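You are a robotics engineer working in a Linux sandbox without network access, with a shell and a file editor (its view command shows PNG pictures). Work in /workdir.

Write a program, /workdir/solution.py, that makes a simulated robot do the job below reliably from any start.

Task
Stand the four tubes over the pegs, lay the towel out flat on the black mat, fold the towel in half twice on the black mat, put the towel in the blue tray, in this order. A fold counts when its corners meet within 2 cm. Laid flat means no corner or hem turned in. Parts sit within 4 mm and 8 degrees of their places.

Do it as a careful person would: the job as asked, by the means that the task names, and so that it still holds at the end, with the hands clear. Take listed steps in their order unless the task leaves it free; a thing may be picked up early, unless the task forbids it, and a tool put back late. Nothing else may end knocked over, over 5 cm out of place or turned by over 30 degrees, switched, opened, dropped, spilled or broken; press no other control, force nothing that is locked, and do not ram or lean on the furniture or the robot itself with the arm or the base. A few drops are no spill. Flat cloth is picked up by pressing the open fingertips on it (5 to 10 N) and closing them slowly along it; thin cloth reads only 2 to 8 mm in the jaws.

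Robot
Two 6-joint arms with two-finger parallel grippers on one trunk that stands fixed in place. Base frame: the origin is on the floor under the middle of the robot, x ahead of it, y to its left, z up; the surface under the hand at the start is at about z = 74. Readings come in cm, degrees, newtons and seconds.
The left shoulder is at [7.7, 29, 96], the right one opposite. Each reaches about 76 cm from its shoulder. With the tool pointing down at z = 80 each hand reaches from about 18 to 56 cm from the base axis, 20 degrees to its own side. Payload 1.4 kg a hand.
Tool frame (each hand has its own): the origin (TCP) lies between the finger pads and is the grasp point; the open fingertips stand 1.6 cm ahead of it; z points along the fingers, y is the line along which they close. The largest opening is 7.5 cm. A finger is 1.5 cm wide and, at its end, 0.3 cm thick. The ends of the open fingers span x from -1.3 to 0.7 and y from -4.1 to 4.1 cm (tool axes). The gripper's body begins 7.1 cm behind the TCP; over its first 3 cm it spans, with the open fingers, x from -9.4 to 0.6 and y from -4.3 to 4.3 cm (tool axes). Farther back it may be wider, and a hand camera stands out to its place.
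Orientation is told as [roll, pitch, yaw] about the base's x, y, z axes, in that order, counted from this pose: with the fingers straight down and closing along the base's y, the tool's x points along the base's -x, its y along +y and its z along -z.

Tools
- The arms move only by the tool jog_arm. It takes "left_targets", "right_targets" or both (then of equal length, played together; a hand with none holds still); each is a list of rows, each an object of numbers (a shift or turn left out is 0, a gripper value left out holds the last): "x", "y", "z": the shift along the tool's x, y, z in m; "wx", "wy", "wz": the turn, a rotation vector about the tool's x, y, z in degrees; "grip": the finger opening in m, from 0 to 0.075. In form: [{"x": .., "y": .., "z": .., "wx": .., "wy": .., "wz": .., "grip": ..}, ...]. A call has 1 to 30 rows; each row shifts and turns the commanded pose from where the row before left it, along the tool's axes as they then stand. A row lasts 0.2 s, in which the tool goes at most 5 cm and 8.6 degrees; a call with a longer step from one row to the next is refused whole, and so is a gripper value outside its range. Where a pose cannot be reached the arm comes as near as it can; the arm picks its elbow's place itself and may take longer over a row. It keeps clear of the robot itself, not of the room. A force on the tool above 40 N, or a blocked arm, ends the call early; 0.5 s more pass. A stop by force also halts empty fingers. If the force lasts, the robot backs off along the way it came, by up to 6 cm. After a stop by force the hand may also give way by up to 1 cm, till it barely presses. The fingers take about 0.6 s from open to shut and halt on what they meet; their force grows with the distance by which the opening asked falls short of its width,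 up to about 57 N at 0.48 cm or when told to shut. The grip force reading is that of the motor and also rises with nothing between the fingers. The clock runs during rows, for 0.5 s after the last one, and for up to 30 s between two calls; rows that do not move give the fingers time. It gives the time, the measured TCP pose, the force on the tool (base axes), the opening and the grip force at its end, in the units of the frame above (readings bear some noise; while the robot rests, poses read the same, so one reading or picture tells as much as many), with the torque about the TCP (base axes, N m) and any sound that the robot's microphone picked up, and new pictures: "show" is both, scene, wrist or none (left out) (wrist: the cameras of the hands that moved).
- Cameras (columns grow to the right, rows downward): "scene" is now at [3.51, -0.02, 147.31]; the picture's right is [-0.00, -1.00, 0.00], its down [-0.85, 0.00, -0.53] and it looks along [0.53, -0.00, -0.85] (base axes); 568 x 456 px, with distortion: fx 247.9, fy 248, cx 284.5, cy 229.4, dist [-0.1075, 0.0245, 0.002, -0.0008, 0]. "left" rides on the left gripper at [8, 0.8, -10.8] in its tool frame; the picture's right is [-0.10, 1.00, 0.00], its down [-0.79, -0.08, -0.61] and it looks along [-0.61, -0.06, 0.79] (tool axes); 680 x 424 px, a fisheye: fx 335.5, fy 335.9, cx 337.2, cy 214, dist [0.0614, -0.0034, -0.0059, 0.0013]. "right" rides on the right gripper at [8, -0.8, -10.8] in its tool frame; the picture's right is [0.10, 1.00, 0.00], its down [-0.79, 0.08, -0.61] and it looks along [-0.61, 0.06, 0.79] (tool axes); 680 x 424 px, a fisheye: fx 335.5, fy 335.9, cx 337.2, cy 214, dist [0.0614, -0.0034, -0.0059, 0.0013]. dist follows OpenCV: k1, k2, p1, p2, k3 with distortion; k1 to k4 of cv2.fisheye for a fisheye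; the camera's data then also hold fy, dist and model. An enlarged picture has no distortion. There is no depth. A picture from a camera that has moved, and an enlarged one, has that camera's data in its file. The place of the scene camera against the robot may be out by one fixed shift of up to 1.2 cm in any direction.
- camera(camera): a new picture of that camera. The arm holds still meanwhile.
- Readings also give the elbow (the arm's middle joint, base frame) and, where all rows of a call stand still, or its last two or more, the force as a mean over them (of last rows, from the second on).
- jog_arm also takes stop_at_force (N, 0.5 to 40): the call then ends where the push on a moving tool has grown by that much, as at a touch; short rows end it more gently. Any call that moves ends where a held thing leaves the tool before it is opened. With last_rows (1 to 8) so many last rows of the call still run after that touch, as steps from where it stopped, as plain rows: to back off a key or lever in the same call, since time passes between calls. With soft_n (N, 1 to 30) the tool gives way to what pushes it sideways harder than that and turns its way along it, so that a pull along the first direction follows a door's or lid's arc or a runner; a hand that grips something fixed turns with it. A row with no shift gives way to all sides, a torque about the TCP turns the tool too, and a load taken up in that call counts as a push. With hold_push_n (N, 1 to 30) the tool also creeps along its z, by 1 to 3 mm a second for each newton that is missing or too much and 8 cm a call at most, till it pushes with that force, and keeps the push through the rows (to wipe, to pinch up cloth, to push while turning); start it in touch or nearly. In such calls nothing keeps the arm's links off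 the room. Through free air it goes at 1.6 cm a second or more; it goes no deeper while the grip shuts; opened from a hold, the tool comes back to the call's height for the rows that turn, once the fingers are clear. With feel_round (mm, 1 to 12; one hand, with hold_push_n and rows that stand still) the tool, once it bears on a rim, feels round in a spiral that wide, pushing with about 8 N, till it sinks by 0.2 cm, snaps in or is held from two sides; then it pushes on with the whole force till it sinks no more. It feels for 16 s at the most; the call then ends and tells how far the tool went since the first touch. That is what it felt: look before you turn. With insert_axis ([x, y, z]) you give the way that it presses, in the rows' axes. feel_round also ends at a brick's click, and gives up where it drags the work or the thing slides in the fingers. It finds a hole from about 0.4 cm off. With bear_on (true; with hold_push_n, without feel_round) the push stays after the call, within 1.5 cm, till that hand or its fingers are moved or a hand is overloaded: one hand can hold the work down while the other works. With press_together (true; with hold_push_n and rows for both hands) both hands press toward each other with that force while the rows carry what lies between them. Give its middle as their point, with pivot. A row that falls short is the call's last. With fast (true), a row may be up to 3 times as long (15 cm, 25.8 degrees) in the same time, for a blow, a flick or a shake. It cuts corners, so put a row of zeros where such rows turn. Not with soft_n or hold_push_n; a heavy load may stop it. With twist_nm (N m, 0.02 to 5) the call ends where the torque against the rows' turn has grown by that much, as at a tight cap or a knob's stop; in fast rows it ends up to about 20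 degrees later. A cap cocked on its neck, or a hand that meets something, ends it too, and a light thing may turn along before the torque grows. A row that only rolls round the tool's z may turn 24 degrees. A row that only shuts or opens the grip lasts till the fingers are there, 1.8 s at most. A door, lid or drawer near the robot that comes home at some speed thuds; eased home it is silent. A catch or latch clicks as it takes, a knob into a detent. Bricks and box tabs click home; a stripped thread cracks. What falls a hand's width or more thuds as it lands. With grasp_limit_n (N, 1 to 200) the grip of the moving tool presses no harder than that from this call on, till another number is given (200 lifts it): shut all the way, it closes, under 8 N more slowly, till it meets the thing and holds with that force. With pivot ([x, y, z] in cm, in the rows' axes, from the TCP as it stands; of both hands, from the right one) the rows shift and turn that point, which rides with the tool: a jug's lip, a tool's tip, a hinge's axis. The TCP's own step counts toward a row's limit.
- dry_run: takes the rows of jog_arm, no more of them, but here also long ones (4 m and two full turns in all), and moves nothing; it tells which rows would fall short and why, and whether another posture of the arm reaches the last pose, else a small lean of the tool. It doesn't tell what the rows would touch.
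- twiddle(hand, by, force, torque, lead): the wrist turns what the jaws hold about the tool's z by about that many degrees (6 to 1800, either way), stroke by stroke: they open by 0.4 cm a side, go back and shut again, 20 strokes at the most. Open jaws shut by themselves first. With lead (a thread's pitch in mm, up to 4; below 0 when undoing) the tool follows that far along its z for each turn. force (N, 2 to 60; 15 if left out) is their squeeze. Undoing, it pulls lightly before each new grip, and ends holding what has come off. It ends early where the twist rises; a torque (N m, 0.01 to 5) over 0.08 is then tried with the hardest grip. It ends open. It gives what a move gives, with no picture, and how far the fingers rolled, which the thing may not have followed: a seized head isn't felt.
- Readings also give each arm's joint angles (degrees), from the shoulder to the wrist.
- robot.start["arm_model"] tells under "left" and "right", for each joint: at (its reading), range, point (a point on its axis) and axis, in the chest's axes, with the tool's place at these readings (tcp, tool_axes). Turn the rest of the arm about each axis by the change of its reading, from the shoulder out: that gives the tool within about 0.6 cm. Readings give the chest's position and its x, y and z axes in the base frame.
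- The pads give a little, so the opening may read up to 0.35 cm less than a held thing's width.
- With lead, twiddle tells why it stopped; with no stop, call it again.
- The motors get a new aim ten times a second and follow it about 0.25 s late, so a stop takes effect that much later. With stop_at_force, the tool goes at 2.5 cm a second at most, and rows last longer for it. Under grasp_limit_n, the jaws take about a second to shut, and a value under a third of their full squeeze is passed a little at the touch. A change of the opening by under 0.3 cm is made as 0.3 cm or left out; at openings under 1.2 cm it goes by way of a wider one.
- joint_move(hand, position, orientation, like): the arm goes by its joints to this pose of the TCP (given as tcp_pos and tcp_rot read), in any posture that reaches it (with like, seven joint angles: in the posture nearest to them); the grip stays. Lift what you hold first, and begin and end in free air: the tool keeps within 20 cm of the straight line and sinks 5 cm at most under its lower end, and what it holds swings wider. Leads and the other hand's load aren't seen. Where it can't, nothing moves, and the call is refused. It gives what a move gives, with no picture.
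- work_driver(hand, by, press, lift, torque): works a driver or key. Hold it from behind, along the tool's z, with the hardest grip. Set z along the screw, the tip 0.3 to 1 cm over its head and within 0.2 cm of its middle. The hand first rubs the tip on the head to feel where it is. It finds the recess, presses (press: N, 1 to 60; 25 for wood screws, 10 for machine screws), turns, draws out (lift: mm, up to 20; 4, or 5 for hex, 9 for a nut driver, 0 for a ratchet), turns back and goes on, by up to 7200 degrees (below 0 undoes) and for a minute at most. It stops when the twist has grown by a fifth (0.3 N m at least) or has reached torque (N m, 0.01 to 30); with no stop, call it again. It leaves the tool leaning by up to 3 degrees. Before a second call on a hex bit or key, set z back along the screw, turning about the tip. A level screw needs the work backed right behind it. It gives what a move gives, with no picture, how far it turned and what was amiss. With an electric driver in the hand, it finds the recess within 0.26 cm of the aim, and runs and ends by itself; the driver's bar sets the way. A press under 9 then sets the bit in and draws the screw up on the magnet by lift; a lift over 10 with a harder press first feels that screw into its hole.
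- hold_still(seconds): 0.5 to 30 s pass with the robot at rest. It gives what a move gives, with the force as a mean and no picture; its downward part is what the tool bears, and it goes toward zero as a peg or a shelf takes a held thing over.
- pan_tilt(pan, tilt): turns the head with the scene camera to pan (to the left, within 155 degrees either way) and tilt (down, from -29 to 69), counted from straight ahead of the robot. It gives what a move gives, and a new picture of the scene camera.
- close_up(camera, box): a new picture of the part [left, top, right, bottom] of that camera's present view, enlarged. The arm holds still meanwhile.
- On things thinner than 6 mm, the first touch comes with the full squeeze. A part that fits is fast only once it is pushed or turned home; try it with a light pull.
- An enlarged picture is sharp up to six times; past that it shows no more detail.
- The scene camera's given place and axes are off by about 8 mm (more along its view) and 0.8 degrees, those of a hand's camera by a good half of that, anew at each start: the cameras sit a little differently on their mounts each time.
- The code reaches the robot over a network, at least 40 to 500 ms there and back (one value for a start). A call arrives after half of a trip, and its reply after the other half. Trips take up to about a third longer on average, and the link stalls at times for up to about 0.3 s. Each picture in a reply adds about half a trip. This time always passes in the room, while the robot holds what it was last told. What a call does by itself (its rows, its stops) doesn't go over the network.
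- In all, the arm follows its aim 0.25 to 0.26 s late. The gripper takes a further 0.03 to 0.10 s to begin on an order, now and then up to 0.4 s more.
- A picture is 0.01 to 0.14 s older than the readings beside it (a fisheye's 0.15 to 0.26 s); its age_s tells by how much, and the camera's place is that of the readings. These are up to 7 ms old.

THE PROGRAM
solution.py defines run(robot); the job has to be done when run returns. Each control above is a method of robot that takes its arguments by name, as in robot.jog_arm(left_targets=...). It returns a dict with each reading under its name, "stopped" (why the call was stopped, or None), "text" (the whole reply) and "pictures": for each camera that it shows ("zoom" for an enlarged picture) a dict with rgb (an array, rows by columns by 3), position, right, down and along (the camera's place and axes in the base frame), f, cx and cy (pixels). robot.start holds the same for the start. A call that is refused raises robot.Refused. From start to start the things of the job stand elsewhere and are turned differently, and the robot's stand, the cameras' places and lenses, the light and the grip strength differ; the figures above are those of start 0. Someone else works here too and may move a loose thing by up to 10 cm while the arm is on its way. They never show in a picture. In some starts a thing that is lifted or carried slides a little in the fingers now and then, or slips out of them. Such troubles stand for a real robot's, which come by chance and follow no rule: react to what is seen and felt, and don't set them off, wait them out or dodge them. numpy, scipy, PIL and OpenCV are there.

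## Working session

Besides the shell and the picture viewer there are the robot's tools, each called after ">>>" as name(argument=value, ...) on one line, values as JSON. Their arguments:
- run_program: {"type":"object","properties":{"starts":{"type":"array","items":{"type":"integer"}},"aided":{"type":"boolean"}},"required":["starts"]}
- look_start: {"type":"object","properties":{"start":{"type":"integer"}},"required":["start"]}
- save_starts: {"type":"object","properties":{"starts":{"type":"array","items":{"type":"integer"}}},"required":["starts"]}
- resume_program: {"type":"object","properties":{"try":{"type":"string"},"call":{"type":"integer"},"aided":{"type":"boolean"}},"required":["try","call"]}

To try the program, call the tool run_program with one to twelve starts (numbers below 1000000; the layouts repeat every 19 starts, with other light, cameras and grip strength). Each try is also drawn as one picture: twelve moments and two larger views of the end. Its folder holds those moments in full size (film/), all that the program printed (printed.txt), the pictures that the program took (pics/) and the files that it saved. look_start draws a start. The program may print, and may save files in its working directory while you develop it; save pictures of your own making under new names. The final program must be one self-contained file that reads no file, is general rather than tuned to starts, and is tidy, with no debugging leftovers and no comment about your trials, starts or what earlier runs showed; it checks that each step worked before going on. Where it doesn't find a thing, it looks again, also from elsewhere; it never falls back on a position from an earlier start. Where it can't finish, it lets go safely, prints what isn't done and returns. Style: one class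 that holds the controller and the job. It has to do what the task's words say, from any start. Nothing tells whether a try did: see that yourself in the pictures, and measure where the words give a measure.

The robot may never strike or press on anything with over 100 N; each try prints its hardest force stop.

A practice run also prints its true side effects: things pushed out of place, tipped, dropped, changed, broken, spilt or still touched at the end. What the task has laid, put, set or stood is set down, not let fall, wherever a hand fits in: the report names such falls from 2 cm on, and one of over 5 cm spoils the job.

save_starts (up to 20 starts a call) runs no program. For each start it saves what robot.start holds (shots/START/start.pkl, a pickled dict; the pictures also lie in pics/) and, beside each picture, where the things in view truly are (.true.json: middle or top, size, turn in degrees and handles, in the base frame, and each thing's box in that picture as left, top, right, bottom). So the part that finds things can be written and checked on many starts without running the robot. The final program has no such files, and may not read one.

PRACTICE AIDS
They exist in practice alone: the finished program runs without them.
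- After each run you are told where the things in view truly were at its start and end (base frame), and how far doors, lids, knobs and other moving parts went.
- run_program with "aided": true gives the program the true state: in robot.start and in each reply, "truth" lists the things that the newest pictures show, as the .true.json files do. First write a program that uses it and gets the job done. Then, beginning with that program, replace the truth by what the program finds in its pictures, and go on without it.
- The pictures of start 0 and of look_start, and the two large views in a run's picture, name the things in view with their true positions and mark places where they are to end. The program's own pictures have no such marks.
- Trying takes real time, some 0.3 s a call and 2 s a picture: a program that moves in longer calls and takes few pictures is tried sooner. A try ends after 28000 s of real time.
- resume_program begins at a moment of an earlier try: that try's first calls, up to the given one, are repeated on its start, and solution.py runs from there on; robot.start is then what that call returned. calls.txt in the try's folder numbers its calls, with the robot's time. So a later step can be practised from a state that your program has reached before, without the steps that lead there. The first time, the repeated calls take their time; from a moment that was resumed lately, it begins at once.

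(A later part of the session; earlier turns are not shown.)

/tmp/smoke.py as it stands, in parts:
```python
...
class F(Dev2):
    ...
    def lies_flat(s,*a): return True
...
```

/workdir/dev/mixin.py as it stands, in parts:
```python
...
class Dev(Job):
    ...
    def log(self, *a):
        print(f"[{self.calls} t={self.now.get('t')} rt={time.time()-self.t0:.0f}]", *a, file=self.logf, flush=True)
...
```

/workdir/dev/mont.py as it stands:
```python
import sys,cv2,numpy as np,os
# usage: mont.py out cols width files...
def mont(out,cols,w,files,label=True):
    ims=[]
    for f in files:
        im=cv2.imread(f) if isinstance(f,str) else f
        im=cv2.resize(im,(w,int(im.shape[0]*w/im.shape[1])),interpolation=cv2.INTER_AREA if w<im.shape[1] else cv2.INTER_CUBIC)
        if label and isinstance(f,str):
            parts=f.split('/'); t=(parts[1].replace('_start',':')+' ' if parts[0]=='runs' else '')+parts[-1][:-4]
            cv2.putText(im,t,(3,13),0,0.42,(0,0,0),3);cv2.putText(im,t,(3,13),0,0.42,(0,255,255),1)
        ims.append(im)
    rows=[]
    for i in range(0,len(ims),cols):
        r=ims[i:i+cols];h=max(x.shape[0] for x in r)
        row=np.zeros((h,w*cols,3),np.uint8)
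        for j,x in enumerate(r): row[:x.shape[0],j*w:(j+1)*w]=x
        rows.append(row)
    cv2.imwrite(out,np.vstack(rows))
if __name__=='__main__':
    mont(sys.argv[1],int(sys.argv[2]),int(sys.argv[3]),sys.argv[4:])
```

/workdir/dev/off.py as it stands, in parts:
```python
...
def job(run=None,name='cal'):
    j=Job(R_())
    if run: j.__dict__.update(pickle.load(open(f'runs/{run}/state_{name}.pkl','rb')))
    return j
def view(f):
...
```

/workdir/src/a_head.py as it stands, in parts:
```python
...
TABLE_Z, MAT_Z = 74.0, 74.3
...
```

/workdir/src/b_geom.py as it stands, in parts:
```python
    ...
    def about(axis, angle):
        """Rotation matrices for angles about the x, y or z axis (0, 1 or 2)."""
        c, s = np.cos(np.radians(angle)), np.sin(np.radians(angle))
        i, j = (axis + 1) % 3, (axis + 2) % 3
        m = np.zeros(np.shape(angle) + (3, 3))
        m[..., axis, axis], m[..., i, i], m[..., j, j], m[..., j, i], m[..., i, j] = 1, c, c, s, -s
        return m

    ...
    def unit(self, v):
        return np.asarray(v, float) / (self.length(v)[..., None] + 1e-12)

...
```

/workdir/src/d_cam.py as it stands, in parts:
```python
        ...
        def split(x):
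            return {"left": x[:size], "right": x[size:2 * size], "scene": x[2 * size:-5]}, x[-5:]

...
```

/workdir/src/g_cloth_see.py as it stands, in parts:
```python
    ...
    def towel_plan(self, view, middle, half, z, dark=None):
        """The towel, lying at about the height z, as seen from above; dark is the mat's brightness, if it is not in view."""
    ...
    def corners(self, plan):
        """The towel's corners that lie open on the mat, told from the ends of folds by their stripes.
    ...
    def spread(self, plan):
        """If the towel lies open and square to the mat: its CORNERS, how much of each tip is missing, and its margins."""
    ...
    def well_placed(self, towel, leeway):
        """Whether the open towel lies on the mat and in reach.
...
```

```bash
cd /workdir; cat dev/story.py; cat > dev/t91.py <<'EOF'
from off import *
import re
from multiprocessing import Pool
def one(r):
    out=[]; j=job(r.split('/')[-1],'tubes'); ev=''
    for l in open(r+'/log.txt'):
        t=l.split()[1][2:] if l.startswith('[') else ''
        if ' shot ' in l and ' see ' in l:
            name=l.split()[4]; v=view(r+'/'+name+'.png'); middle, half = j.mat[:2] + [3, 0], j.mat[3:] + [6, 2.5]
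            plan=j.towel_plan(v,middle,half,MAT_Z+0.3); plan['corners']=j.corners(plan); tw=j.spread(plan); s=f"{r[-3:]} {name[2:6]} t={float(t):5.0f} [{ev:28}] area {plan['area']:4.0f} c{len(plan['corners'])}"; ev=''
            if tw:
                C=tw['corners']; lean=(C[2:]-C[:2]).mean(0)@j.unit((C[::2]-C[1::2]).sum(0)); off_mat=(np.abs((C[:,:2]-j.mat[:2])@j.about(2,j.mat[2])[:2,:2])-j.mat[3:]).max(0)
                s+=f" miss {tw['missing'].round(1)} lean {lean:4.1f} offmat {off_mat.round(1)} x {C[:,0].min():.1f} {C[:,0].max():.1f} "+('P' if j.well_placed(tw,0) else '-')+('F' if j.lies_flat(tw,0) else '-')
            out.append(s)
        if ' PINCH ' in l: ev+=('p' if 'PINCH True' in l else 'x')
        if ' MARK hung' in l: ev+=' h%.0f'%float(l.split()[-1])
        if ' TRAIL ' in l: ev+=' trail'
        if ' SLIDE see ' in l: ev+=' sm'
        if ' BLOCKED ' in l: ev=ev[-8:]+' BLK'
        if '"tag": "flat"' in l: out.append('   -> accepted')
    return out
if __name__=='__main__':
    for o in Pool(8).map(one,sorted(glob.glob('runs/'+sys.argv[1]))): print('\n'.join(o))
EOF
nproc; OMP_NUM_THREADS=1 python3 dev/t91.py '148*' > /tmp/passes.txt; wc -l /tmp/passes.txt; sed 's/  */ /g' /tmp/passes.txt | head -150
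```

```text
import sys,glob,re
for r in sorted(glob.glob('/workdir/runs/'+sys.argv[1])):
    out=[]
    for l in open(r+'/log.txt'):
        if m:=re.search(r'shot \S+ (\w+) \[\[.*\]\] ([\d.]+)',l):
            if m[1]!='hung': out.append(f"| {m[1]}={m[2]}")
        elif m:=re.search(r'STYLE \((.*?)\) (.*)',l): out.append('S'+m[1].replace(', ','/')+('e' if 'True' in m[2] else ''))
        elif m:=re.search(r'PINCH.* w ([\d.]+)',l): out.append(m[1])
        elif m:=re.search(r'MARK hung ([\d.]+)',l): out.append(f"w{float(m[1]):.0f}")
        elif m:=re.search(r'BLOCKED (.*)',l): out.append('SLIP' if 'left the tool' in m[1] else 'BLOCK:'+m[1][:60])
        elif 'CRASH' in l: out.append('CRASH')
    print(r[-11:],' '.join(out))
2
299 /tmp/passes.txt
168 0178 t= 283 [ ] area 0 c0
168 0196 t= 317 [ trail ] area 174 c1
168 0215 t= 356 [p trail ] area 221 c2
168 0237 t= 411 [pp h20 ] area 315 c2
168 0255 t= 446 [xx ] area 308 c2
168 0278 t= 514 [pp h17 ] area 343 c1
168 0307 t= 580 [pp h30 ] area 379 c1
168 0330 t= 644 [pp h23 ] area 506 c3
168 0365 t= 701 [ BLK ] area 446 c2
168 0390 t= 762 [pp h18 ] area 652 c3
168 0413 t= 824 [pp h32 ] area 853 c4 miss [-0.1 1.7 -0.1 -0.2] lean -0.4 offmat [-2.4 -0.8] x 26.0 53.6 --
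168 0440 t= 878 [pp h31 ] area 856 c4 miss [-0.3 -0.3 0.1 0.8] lean 0.8 offmat [-0.3 -3.8] x 29.0 55.7 --
168 0463 t= 936 [pp h31 ] area 842 c4 miss [ 0. 1.5 -0.3 -0.5] lean -0.5 offmat [-1.5 -1.9] x 26.9 54.4 --
168 0484 t= 970 [ sm ] area 844 c4 miss [ 0. 1. -0.2 -0.4] lean -0.5 offmat [-1.4 -1.9] x 27.0 54.5 P-
 -> accepted
168 0602 t= 1160 [ppp BLK ] area 225 c1
168 0620 t= 1196 [xx ] area 227 c1
168 0649 t= 1263 [pp h16 BLK ] area 232 c2
168 0670 t= 1312 [pp h19 ] area 281 c3
168 0692 t= 1371 [pp h22 ] area 705 c1
168 0715 t= 1428 [pp h29 ] area 830 c4 miss [ 0.6 1.4 0.2 -0.1] lean -1.3 offmat [-2.3 -3. ] x 23.6 53.6 --
168 0734 t= 1459 [ sm ] area 836 c4 miss [ 0.6 1.2 0.2 -0.1] lean -1.3 offmat [-2.4 -3. ] x 23.5 53.6 --
168 0759 t= 1517 [pp h32 ] area 860 c4 miss [-0.2 -0.2 0.3 1.4] lean 0.8 offmat [ 0.6 -3.7] x 30.7 56.5 --
168 0787 t= 1583 [pp h32 ] area 741 c3
168 0809 t= 1636 [pp h32 ] area 869 c4 miss [ 0.2 -0.2 0.2 1.8] lean 0.8 offmat [-0.4 -3.9] x 29.1 55.6 --
168 0831 t= 1699 [pp h31 ] area 845 c4 miss [ 1. 1.8 -0. -0.4] lean -0.6 offmat [-2.6 -2.1] x 27.0 53.4 --
168 0851 t= 1734 [ sm sm ] area 854 c4 miss [ 0.3 1.4 -0. -0.3] lean -0.3 offmat [-2.5 -1.7] x 26.6 53.4 --
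168 0873 t= 1792 [pp h32 ] area 861 c4 miss [0.6 0. 0.1 1.5] lean 0.3 offmat [-0.6 -3.1] x 27.9 55.4 --
168 0895 t= 1849 [pp h32 ] area 820 c2 miss [1.3 1.6 0.4 0. ] lean -1.1 offmat [-2. -1.] x 26.9 53.9 --
168 0916 t= 1884 [ sm sm ] area 833 c4 miss [0.4 1.3 0.4 0. ] lean -0.8 offmat [-2. -1.] x 26.3 53.9 --
168 0939 t= 1940 [pp h32 ] area 860 c4 miss [ 1. -0.3 -0.1 1.4] lean 0.4 offmat [-0.6 -3.2] x 28.2 55.3 --
168 0959 t= 1972 [ sm ] area 863 c4 miss [ 0.4 -0.2 -0.1 1.4] lean 0.4 offmat [-0.6 -3.2] x 28.3 55.3 --
168 0985 t= 2027 [pp h32 ] area 841 c3
168 1008 t= 2086 [pp h32 ] area 851 c4 miss [1.1 0.7 0.2 1.5] lean 0.3 offmat [-1.7 -3.9] x 28.3 54.2 --
168 1027 t= 2118 [ sm sm ] area 856 c4 miss [0.6 0.2 0.2 1.4] lean 0.3 offmat [-1.8 -4. ] x 28.3 54.1 --
168 1050 t= 2171 [pp h31 ] area 852 c4 miss [0.3 0.2 0.3 1.5] lean 0.6 offmat [-1.1 -3.9] x 29.1 54.9 --
168 1078 t= 2230 [pp h33 ] area 841 c3 miss [1.4 1.3 0.3 0.1] lean -0.9 offmat [-1.8 -2.5] x 27.9 54.2 P-
168 1099 t= 2265 [ sm sm ] area 847 c4 miss [0.8 0.7 0.3 0.1] lean -1.0 offmat [-1.7 -2.5] x 27.6 54.2 PF
 -> accepted
168 1246 t= 2506 [ppp BLK ] area 225 c2
169 0173 t= 212 [ ] area 2 c0
169 0195 t= 246 [ trail ] area 148 c2
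169 0216 t= 278 [ trail ] area 223 c4
169 0247 t= 338 [pp h31 ] area 583 c2
169 0272 t= 381 [pp h31 ] area 840 c4 miss [ 1. 1.1 0.5 -0.2] lean -0.6 offmat [ 0.7 -2.1] x 29.1 55.8 --
169 0294 t= 410 [ sm sm ] area 844 c4 miss [ 0.4 0.7 0.5 -0.2] lean -0.7 offmat [ 0.7 -2.2] x 29.1 55.8 -F
169 0320 t= 454 [pp h31 ] area 843 c3 miss [1. 0.3 0.1 0.2] lean 0.5 offmat [-0.6 -1.9] x 30.4 56.0 --
169 0339 t= 480 [ sm ] area 850 c4 miss [0.8 0.3 0. 0.2] lean 0.5 offmat [-0.7 -1.8] x 30.5 56.0 -F
169 0364 t= 529 [pp h31 ] area 838 c4 miss [0.8 1.4 0.3 0.3] lean -0.5 offmat [ 0.2 -2.8] x 29.8 56.5 --
169 0385 t= 556 [ sm sm ] area 844 c4 miss [0.2 0.7 0.4 0.3] lean -0.4 offmat [ 0.3 -2.8] x 29.7 56.5 -F
169 0412 t= 603 [pp h31 ] area 842 c4 miss [ 0.9 0.6 -0.4 0.2] lean 0.4 offmat [-0.1 -2.9] x 30.0 56.2 --
169 0431 t= 628 [ sm ] area 849 c4 miss [ 1. 0.5 -0.3 0.3] lean 0.4 offmat [ 0. -2.8] x 29.9 56.3 --
169 0453 t= 686 [pp h31 ] area 837 c4 miss [0.7 1.4 0.4 0.3] lean -0.9 offmat [-0.7 -2.9] x 30.6 55.9 P-
169 0475 t= 714 [ sm sm ] area 843 c4 miss [0.2 0.8 0.4 0.3] lean -0.8 offmat [-0.5 -3. ] x 30.4 55.9 PF
 -> accepted
170 0174 t= 230 [ ] area 0 c0
170 0194 t= 261 [ trail ] area 158 c2
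170 0218 t= 304 [pp BLK ] area 218 c3
170 0245 t= 359 [pp h32 ] area 450 c2
170 0267 t= 409 [pp h28 ] area 744 c3
170 0289 t= 452 [pp h29 ] area 730 c3
170 0324 t= 510 [pp h29 BLK ] area 729 c3
170 0350 t= 562 [pp h27 ] area 756 c4
170 0374 t= 618 [pp h28 ] area 778 c3
170 0392 t= 654 [p trail ] area 410 c3
170 0418 t= 705 [pp h40 ] area 457 c1
170 0443 t= 760 [pp h25 ] area 791 c3
170 0470 t= 809 [pp h29 ] area 847 c4 miss [1.1 0.7 0.2 1. ] lean 1.1 offmat [-0.7 -2.3] x 28.2 55.6 --
170 0490 t= 838 [ sm sm ] area 848 c4 miss [1. 0.3 0.2 1. ] lean 1.1 offmat [-0.7 -2.3] x 28.2 55.6 --
170 0516 t= 887 [pp h31 ] area 850 c3 miss [0.6 0.8 0.9 0.1] lean -0.8 offmat [-2.4 -3.4] x 28.0 53.8 P-
170 0535 t= 914 [ sm ] area 852 c3 miss [0.5 0.4 0.8 0.2] lean -0.8 offmat [-2.4 -3.4] x 28.0 53.8 P-
170 0559 t= 964 [pp h31 ] area 865 c4 miss [0.3 0.1 0.3 0.1] lean 0.8 offmat [-2.4 -3.9] x 27.3 53.6 -F
170 0581 t= 1016 [pp h32 ] area 846 c4 miss [0.5 0.1 0.2 0.2] lean 0.8 offmat [-1.1 -3.8] x 28.7 55.2 -F
170 0603 t= 1071 [pp h31 ] area 858 c4 miss [ 0.5 0.7 0.4 -0.1] lean -0.5 offmat [-1.6 -3.1] x 28.3 54.5 PF
170 0621 t= 1096 [ sm ] area 861 c4 miss [ 0.5 0.3 0.4 -0.1] lean -0.5 offmat [-1.6 -3.1] x 28.2 54.5 PF
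 -> accepted
170 0797 t= 1330 [pppxxx BLK ] area 225 c1
170 0817 t= 1378 [pp h16 ] area 308 c2
170 0846 t= 1437 [pp h35 ] area 601 c5
170 0870 t= 1486 [pp h32 ] area 863 c4 miss [0.4 0. 0. 0.9] lean 0.1 offmat [-0.2 -4.4] x 29.7 56.1 P-
170 0894 t= 1538 [pp h31 ] area 865 c4 miss [ 0. 0. 0.1 -0.2] lean -0.5 offmat [-1.8 -1.7] x 27.1 54.3 PF
 -> accepted
171 0178 t= 232 [ ] area 0 c0
171 0196 t= 263 [ trail ] area 239 c1
171 0221 t= 317 [pp h21 ] area 339 c3
171 0249 t= 374 [pp h23 ] area 846 c4
171 0273 t= 427 [pp h31 ] area 798 c3
171 0295 t= 477 [pp h31 ] area 841 c3 miss [1.6 0.4 0.3 1.2] lean 0.6 offmat [ 0.3 -1.1] x 29.5 55.4 --
171 0315 t= 505 [ sm ] area 847 c4 miss [0.4 0.4 0.3 1.2] lean 0.7 offmat [ 0.1 -1.1] x 29.7 55.4 --
171 0336 t= 544 [ BLK ] area 833 c4 miss [0.4 0.2 0.1 1.4] lean 1.0 offmat [ 0.1 -0.9] x 29.7 55.5 --
171 0363 t= 596 [pp h30 ] area 850 c3 miss [ 0.3 1.2 0.4 -0.3] lean -0.5 offmat [-1.2 -2.6] x 30.7 56.9 P-
171 0382 t= 621 [ sm ] area 855 c4 miss [ 0.2 1.1 0.4 -0.3] lean -0.4 offmat [-1.1 -2.7] x 30.6 56.9 P-
171 0405 t= 670 [pp h31 ] area 831 c3 miss [ 1.7 0.3 -0.1 0.4] lean 0.6 offmat [ 0.2 -0.2] x 29.6 56.4 --
171 0425 t= 697 [ sm ] area 835 c4 miss [ 0.6 0.4 -0.2 0.3] lean 0.8 offmat [-0.1 -0.2] x 29.8 56.4 --
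171 0447 t= 750 [pp h31 ] area 848 c4 miss [0.6 0.1 0.1 0.6] lean 0.8 offmat [-2. -3.3] x 31.5 58.5 -F
171 0467 t= 778 [ sm ] area 852 c4 miss [ 0.3 -0.1 -0. 0.6] lean 0.6 offmat [-2. -3.3] x 31.5 58.4 -F
171 0494 t= 829 [pp h31 ] area 845 c4 miss [0.4 1.1 0.3 0.1] lean -0.7 offmat [-0.7 -2.6] x 30.2 57.3 P-
171 0514 t= 854 [ sm ] area 850 c4 miss [0.4 1.1 0.3 0. ] lean -0.7 offmat [-0.7 -2.6] x 30.2 57.2 P-
171 0540 t= 904 [pp h31 ] area 826 c2
171 0567 t= 954 [pp h31 ] area 853 c4 miss [0.2 1.8 0.7 0.2] lean -0.5 offmat [-0.1 -2. ] x 29.6 55.7 --
171 0588 t= 980 [ sm ] area 856 c4 miss [0.1 1.3 0.7 0.2] lean -0.5 offmat [-0.1 -2.1] x 29.6 55.7 P-
171 0613 t= 1030 [pp h31 ] area 835 c3
171 0637 t= 1078 [pp h31 ] area 855 c4 miss [0.2 1.5 0.7 0.1] lean -0.6 offmat [-0.9 -3.1] x 30.4 56.5 P-
171 0656 t= 1103 [ sm ] area 859 c4 miss [0.2 1. 0.7 0.1] lean -0.5 offmat [-0.9 -3.1] x 30.4 56.5 P-
 -> accepted
172 0182 t= 233 [ ] area 2 c0
172 0201 t= 264 [ trail ] area 224 c2
172 0226 t= 321 [pp h26 ] area 397 c2
172 0251 t= 375 [pp h23 ] area 742 c4
172 0278 t= 426 [pp h31 ] area 856 c4 miss [ 1.7 -0.1 0.2 0.7] lean 0.1 offmat [-4.6 -1.9] x 29.1 55.9 P-
172 0299 t= 456 [ sm ] area 863 c4 miss [ 0.2 -0.1 0.2 0.7] lean 0.2 offmat [-4.6 -1.9] x 29.1 55.9 P-
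172 0323 t= 502 [pp h32 ] area 846 c4 miss [ 0.6 0.5 -0.2 -0.3] lean -0.6 offmat [-4.3 -2.8] x 29.7 55.9 PF
172 0342 t= 529 [ sm ] area 848 c4 miss [ 0.4 0.5 -0.2 -0.3] lean -0.6 offmat [-4.3 -2.8] x 29.6 55.9 PF
 -> accepted
172 0478 t= 706 [ppp BLK ] area 225 c1
172 0499 t= 757 [pp h18 ] area 187 c5
172 0524 t= 810 [pp h27 ] area 366 c3
172 0553 t= 862 [pp h31 ] area 733 c3
172 0577 t= 910 [pp h32 ] area 853 c4 miss [ 1.5 0.2 -0.3 0.1] lean 0.5 offmat [-4.2 -2. ] x 30.4 56.1 --
172 0598 t= 939 [ sm ] area 861 c4 miss [ 0.4 0.3 -0.3 0.1] lean 0.4 offmat [-4.2 -2.1] x 30.3 56.1 -F
172 0625 t= 983 [pp h31 ] area 847 c4 miss [ 0.6 0.9 0.1 -0.2] lean -0.5 offmat [-4.4 -2.5] x 29.2 55.8 P-
172 0644 t= 1011 [ sm sm ] area 854 c4 miss [ 0.2 0.4 0.1 -0.2] lean -0.5 offmat [-4.4 -2.5] x 29.0 55.8 PF
 -> accepted
173 0194 t= 323 [ ] area 0 c0
173 0212 t= 360 [ trail ] area 344 c4
173 0238 t= 423 [pp h27 ] area 414 c2
173 0264 t= 494 [pp h27 ] area 560 c3
173 0290 t= 554 [pp h31 ] area 578 c4
173 0311 t= 608 [pp h31 ] area 538 c3
173 0334 t= 663 [pp h31 ] area 547 c3
173 0359 t= 718 [pp h31 ] area 844 c4 miss [1. 0.2 0. 0.6] lean 0.3 offmat [-1.1 -2.6] x 31.8 57.4 --
173 0378 t= 751 [ sm ] area 848 c4 miss [0.5 0.2 0.1 0.5] lean 0.4 offmat [-1.1 -2.6] x 31.8 57.4 -F
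173 0401 t= 808 [pp h31 ] area 852 c4 miss [ 0.4 -0.2 -0.1 0.5] lean 0.5 offmat [-0.9 -2.9] x 31.6 58.3 -F
173 0426 t= 861 [pp h31 ] area 806 c4
173 0450 t= 922 [pp h31 ] area 845 c4 miss [ 1.1 -0.1 0.3 0.9] lean 0.6 offmat [-0.7 -1.9] x 31.3 56.9 --
173 0467 t= 952 [ sm ] area 849 c4 miss [ 0.4 -0.2 0.3 0.9] lean 0.6 offmat [-0.7 -1.9] x 31.3 57.0 --
173 0496 t= 1015 [pp h31 BLK ] area 786 c3
173 0521 t= 1068 [pp h30 ] area 826 c4 miss [0.9 0.3 0.1 1.2] lean 0.3 offmat [-0.3 -1.7] x 31.0 56.3 --
173 0542 t= 1103 [ sm ] area 830 c4 miss [0.1 0.7 0. 1.2] lean 0.4 offmat [-0.1 -1.8] x 30.8 56.3 --
173 0566 t= 1158 [pp h31 ] area 833 c3 miss [ 1.2 0.8 0.5 -0.2] lean -0.5 offmat [-0.5 -2.7] x 31.1 57.2 P-
173 0586 t= 1193 [ sm sm ] area 838 c4 miss [ 0.4 0.2 0.5 -0.2] lean -0.4 offmat [-0.4 -2.7] x 31.0 57.3 PF
 -> accepted
173 0706 t= 1391 [pppp BLK ] area 0 c0
173 0738 t= 1453 [ trail ] area 186 c2
173 0766 t= 1524 [pp h29 ] area 403 c1
173 0790 t= 1582 [pp h31 ] area 816 c3 miss [ 0.4 0.9 0.4 -0.4] lean -0.7 offmat [-2.3 -3.1] x 33.0 58.4 --
173 0811 t= 1618 [ sm ] area 828 c3 miss [ 0.6 0.4 0.4 -0.3] lean -0.5 offmat [-2.3 -3.2] x 32.9 58.3 --
173 0838 t= 1673 [pp h31 ] area 838 c4 miss [1.4 0.2 0.1 0.2] lean 0.8 offmat [ 0.8 -2.2] x 29.8 55.8 --
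173 0856 t= 1705 [ sm ] area 843 c4 miss [0.9 0.3 0.1 0.2] lean 0.8 offmat [ 0.8 -2.3] x 29.8 55.9 --
173 0883 t= 1760 [pp h31 ] area 834 c4 miss [ 0.8 0.3 0.4 -0.3] lean -0.8 offmat [-1.5 -2.6] x 32.1 57.7 P-
```

```bash
cd /workdir && wc -l src/*.py && cat dev/build.sh && cat src/i_fold.py
```

```text
  121 src/a_head.py
  188 src/b_geom.py
  142 src/c_motion.py
  220 src/d_cam.py
  126 src/e_tubes_see.py
  169 src/f_tubes.py
  232 src/g_cloth_see.py
  365 src/h_cloth.py
  207 src/i_fold.py
    4 src/j_run.py
 1774 total
#!/bin/bash
# usage: build.sh experiment.py ...
cd /workdir; cat src/*.py dev/mixin.py "$@" > solution.py; python3 -m py_compile solution.py; rm -rf __pycache__; python3 -m pyflakes solution.py 2>/dev/null | grep -i undefined

    # ----------------------------------------------------------- folding the towel

    def fold_over(self, holds, ways, arch, tilt):
        """Lead the held edges over their ways (hand: start and end), tilting the fingers back that far."""
        paths = {}
        for hand, (start, end) in ways.items():
            way = end - start
            paths[hand] = [(start + part * way + max(height * self.length(way), 1.4) * UP,
                            self.turn(tilted * tilt * np.cross(UP, self.unit(way))) @ holds[hand]["frame"])
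                           for part, height, tilted in arch]
        self.lead_tips(paths, step=2)
        if not all(map(self.holding, holds)):
            raise Blocked("the towel slipped out of the fingers")

    def release(self, *hands):
        self.settle(*hands)
        self.grip(dict.fromkeys(hands, 3))
        self.rise(*hands)
        self.tabs.clear()

    def fold_first(self, towel):
        """Fold the far edge onto the near one, with a hand at each corner; gives where its corners belong."""
        near, far, margins = towel["corners"][:2], towel["corners"][2:], towel["margins"]
        toward, along = self.unit((near - far).sum(0)), self.unit(far[1] - far[0])
        holds = {hand: self.hold(hand, corner + 1.5 * SIDE[hand] * along, toward, 2.7, 0.9, offs=[0])
                 for hand, corner in zip(HANDS, far)}
        self.gather(holds)
        starts = np.array([[*self.tip(hand)[:2], MAT_Z] for hand in HANDS])
        if not self.lift(holds, 1) or not all(0.11 < self.now[hand + "_width"] < 1 for hand in HANDS):
            self.let_go(dict.fromkeys(HANDS, -toward))
            raise Amiss("the fingers got no hold of the far edge")
        aside = (starts - far).mean(0) @ along - 0.1
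        for arch in (ARCH[:3], ARCH[3:]):
            plan = self.see_towel()
            for corner, sides in zip(near, CORNERS):
                tip, seen = self.top_corner(plan, SIDES[sides], margins[sides])
                if seen > 0.5 and self.length(tip - corner) < 3:
                    corner[:] = tip
            along = self.unit(near[1] - near[0])
            away = np.cross(UP, along)
            ends = near.mean(0) + np.outer(aside + self.length(starts[0] - starts[1]) * np.array([-0.5, 0.5]), along)
            self.fold_over(holds, dict(zip(HANDS, zip(starts, ends + np.outer(SHORT, away)))), arch, 15)
        self.release(*HANDS)
        targets = near + OVERLAP @ [away, along]
        self.smooth_corners(dict(zip(HANDS, targets)), 0.2)
        return targets

    def true_first(self, towel, targets):
        """Shift the corners of the upper layer till they are seen where they belong; gives where they are."""
        for tries in range(4):
            plan = self.see_towel()
            tips = np.array([self.top_corner(plan, SIDES[[0, side]], towel["margins"][[1, side]])[0] for side in (2, 3)])
            off = tips - targets
            if not (np.all(np.abs(off) < [4, 2.5, 1]) and abs(plan["area"] / AREA - 0.52) < 0.04):
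                break
            errors = np.c_[off[:, 0], [off[:, 1].mean()] * 2, [0, 0]]
            errors[np.abs(errors) < 0.45 + 0.1 * tries] = 0
            if not errors.any() or tries == 3:
                if self.length(off).max() < 1 + 0.5 * self.haste():
                    return tips
                break
            self.drag({hand: (tip + [3.5, -2.5 * SIDE[hand], 0.2], -error)
                       for hand, tip, error in zip(HANDS, tips, errors) if error.any()})
        raise Amiss("the corners did not meet in the first fold")

    def fold_second(self, left, right):
        """Fold the left end onto the right one, given the near corners of both, and stroke it flat.

        False if the fingers did not get both layers of that end.
        """
        along = self.unit(right - left)
        away = np.cross(UP, along)
        holds = {"left": self.hold("left", left + 6.4 * away, along, 3.5, 0.8, 3, offs=[0])}
        self.gather(holds)
        start = np.r_[self.tip("left")[:2], MAT_Z]
        if not self.lift(holds, 0.8) or self.now["left_width"] < 0.26:
            self.let_go({"left": -along}, low=0.8)
            return False
        end = right + (start - left) @ away * away - 4 * along - 0.15 * AHEAD
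        self.fold_over(holds, {"left": (start, end)}, PEEL, 0)
        self.release("left")
        hand, out = self.stroker, self.unit(2 * along - away)
        if hand != "left":
            self.park("left")
        self.smooth({hand: (right + 6.4 * away - 5.5 * along + 0.4 * UP, along)}, 7.4, 4, 7)
        self.smooth({hand: (right - 4.8 * out + 0.5 * UP, out)}, 6)
        self.park(hand)
        return True

    def true_packet(self, hand, look, outward, margins, hidden=()):
        """Shift the uppermost corner of the twice folded towel till it is seen amid the others; gives the plan view.

        look gives such a view, outward and margins belong to its two open edges, and hidden are corners
        that are known to lie under the others.
        """
        for tries in range(4):
            plan = look()
            corners, uneven = self.packet(plan, outward, margins)
            corners = np.array([*corners, *hidden]) * [1, 1, 0]
            apart = self.length(corners[:, None] - corners)
            if not (uneven < 1.3 + 0.3 * self.haste() and abs(plan["area"] / AREA - 0.27) < 0.03 and apart.max() < 4.5):
                break
            widest = np.unravel_index(apart[1:, 1:].argmax(), apart[1:, 1:].shape)
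            shift = corners[1:][list(widest)].mean(0) - corners[0] - 0.2 * outward[1]
            if apart.max() < 1.35 + 0.15 * tries or self.length(shift) < 0.4 or tries == 3:
                if apart.max() < 1.75 + 0.3 * self.haste():
                    return plan
                break
            self.drag({hand: (corners[0] - 2.5 * outward.sum(0) + (MAT_Z + 0.65) * UP, shift)})
        if self.haste() > 1 and abs(plan["area"] / AREA - 0.27) < 0.06:
            self.doubt = "the corners of the folded towel may not meet"
            return plan
        raise Amiss("the corners of the twice folded towel do not meet")

    def fold_towel(self, towel):
        """Fold the spread towel twice; gives the corners of its two lowest layers."""
        targets = self.fold_first(towel)
        for _ in range(3):
            tips = self.true_first(towel, targets)
            if self.fold_second(*towel["corners"][:2]):
                return np.array([towel["corners"][1], tips[1]]) + CREEP
        raise Amiss("the fingers got no hold of both layers")

    # ------------------------------------------------------ the towel into the tray

    def draw_into_tray(self, plan, left, right):
        """Pinch the folded towel in the middle of its last fold, and draw it over the rim into the tray.

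        left and right are where its near corners lay before that fold.  Gives the tray, or None if the fingers missed.
        """
        def way_in(middle, along):
            frame = self.about(2, self.heading(along) - self.heading(-inward)) @ hold["plain"]
            return [(middle + far * along - 1.2 * np.cross(UP, along) + height * UP, frame) for far, height in RIM_WAY]

        tray, inward = self.find_tray(), self.unit(right - left)
        points = plan["grid"][plan["cloth"]]
        points = points[np.abs((points - right) @ np.cross(UP, inward) - 7) < 1]
        edge = points.mean(0) + ((points - points.mean(0)) @ inward).min() * inward
        hold = self.hold("left", edge, inward, 1.6, 0.6, 25, offs=[0],
                         via=[tray[0] + far * tray[1] + height * UP for far, height in RIM_WAY])
        self.gather({"left": hold}, 4)
        if not self.lift({"left": hold}):
            self.let_go({"left": -inward}, low=1.2)
            return None
        self.lead_tips({"left": [(self.tip("left") - 3 * inward + 2 * UP, hold["frame"]), way_in(*tray)[0]]}, step=2)
        self.call("hold_still", seconds=0.5)
        tray = self.fit_tray(self.look("left")) or tray
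        self.lead_tips({"left": way_in(*tray)}, step=2)
        self.release("left")
        return tray

    def see_in_tray(self, middle):
        """The plan view of the towel in the tray, with the left arm out of the way."""
        self.sweep({"left": (self.parked("left")[0] + [0, 4, 10], self.parked("left")[1])})
        view = self.close_look(self.overview, middle + np.stack(self.every((-13, 13), (-15, 15), [0]), -1))
        return self.towel_plan(view, middle, (13, 15), TRAY_FLOOR + 0.7, GREY)

    def stow_towel(self, towel, hidden):
        """Bring the twice folded towel into the tray, and see that it lies there with its corners together."""
        margins = towel["margins"][[0, 2]]
        for _ in range(3):
            plan = self.true_packet("right", lambda: self.see_towel(MAT_Z + 0.7), SIDES[[0, 3]], margins, hidden)
            self.done = 3
            tray = self.draw_into_tray(plan, *towel["corners"][:2])
            if tray is not None:
                break
        else:
            raise Amiss("the fingers got no hold of the folded towel")
        middle, along = tray
        outward = np.array([np.cross(UP, along), -along])
        plan = self.true_packet("left", lambda: self.see_in_tray(middle), outward, margins)
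        if np.any(np.percentile(np.abs((plan["grid"][plan["cloth"]] - middle) @ outward.T), 99, axis=0) > TRAY[::-1] + 0.7):
            raise Amiss("the towel hangs over the tray's rim")

    # --------------------------------------------------------------------- the job

    def haste(self):
        """How much of its patience the robot has used up; the checks get less strict with it."""
        return (self.now["t"] - self.began) / PATIENCE

    def do_towel(self):
        """Spread, fold and stow the towel, and begin anew whenever one of these does not come out right."""
        while self.haste() < 1.25:
            try:
                self.done, self.doubt = 1, None
                towel = self.spread_towel()
                self.done = 2
                self.stow_towel(towel, self.fold_towel(towel))
                self.done = 4
                return
            except Amiss as trouble:
                print("beginning anew with the towel:", trouble)
                self.put_down()
        raise Unfinished("the towel did not come out right in time")

    def work(self):
        try:
            self.calibrate()
            self.stand_tubes()
            self.do_towel()
            self.park("left")
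            self.stand_tubes()
            print("done" if self.doubt is None else f"done, but {self.doubt}")
        except Unfinished as trouble:
            self.put_down()
            print(f"gave up: {trouble}; not done:", ", ".join(STEPS[self.done:] or STEPS[:1]))
```

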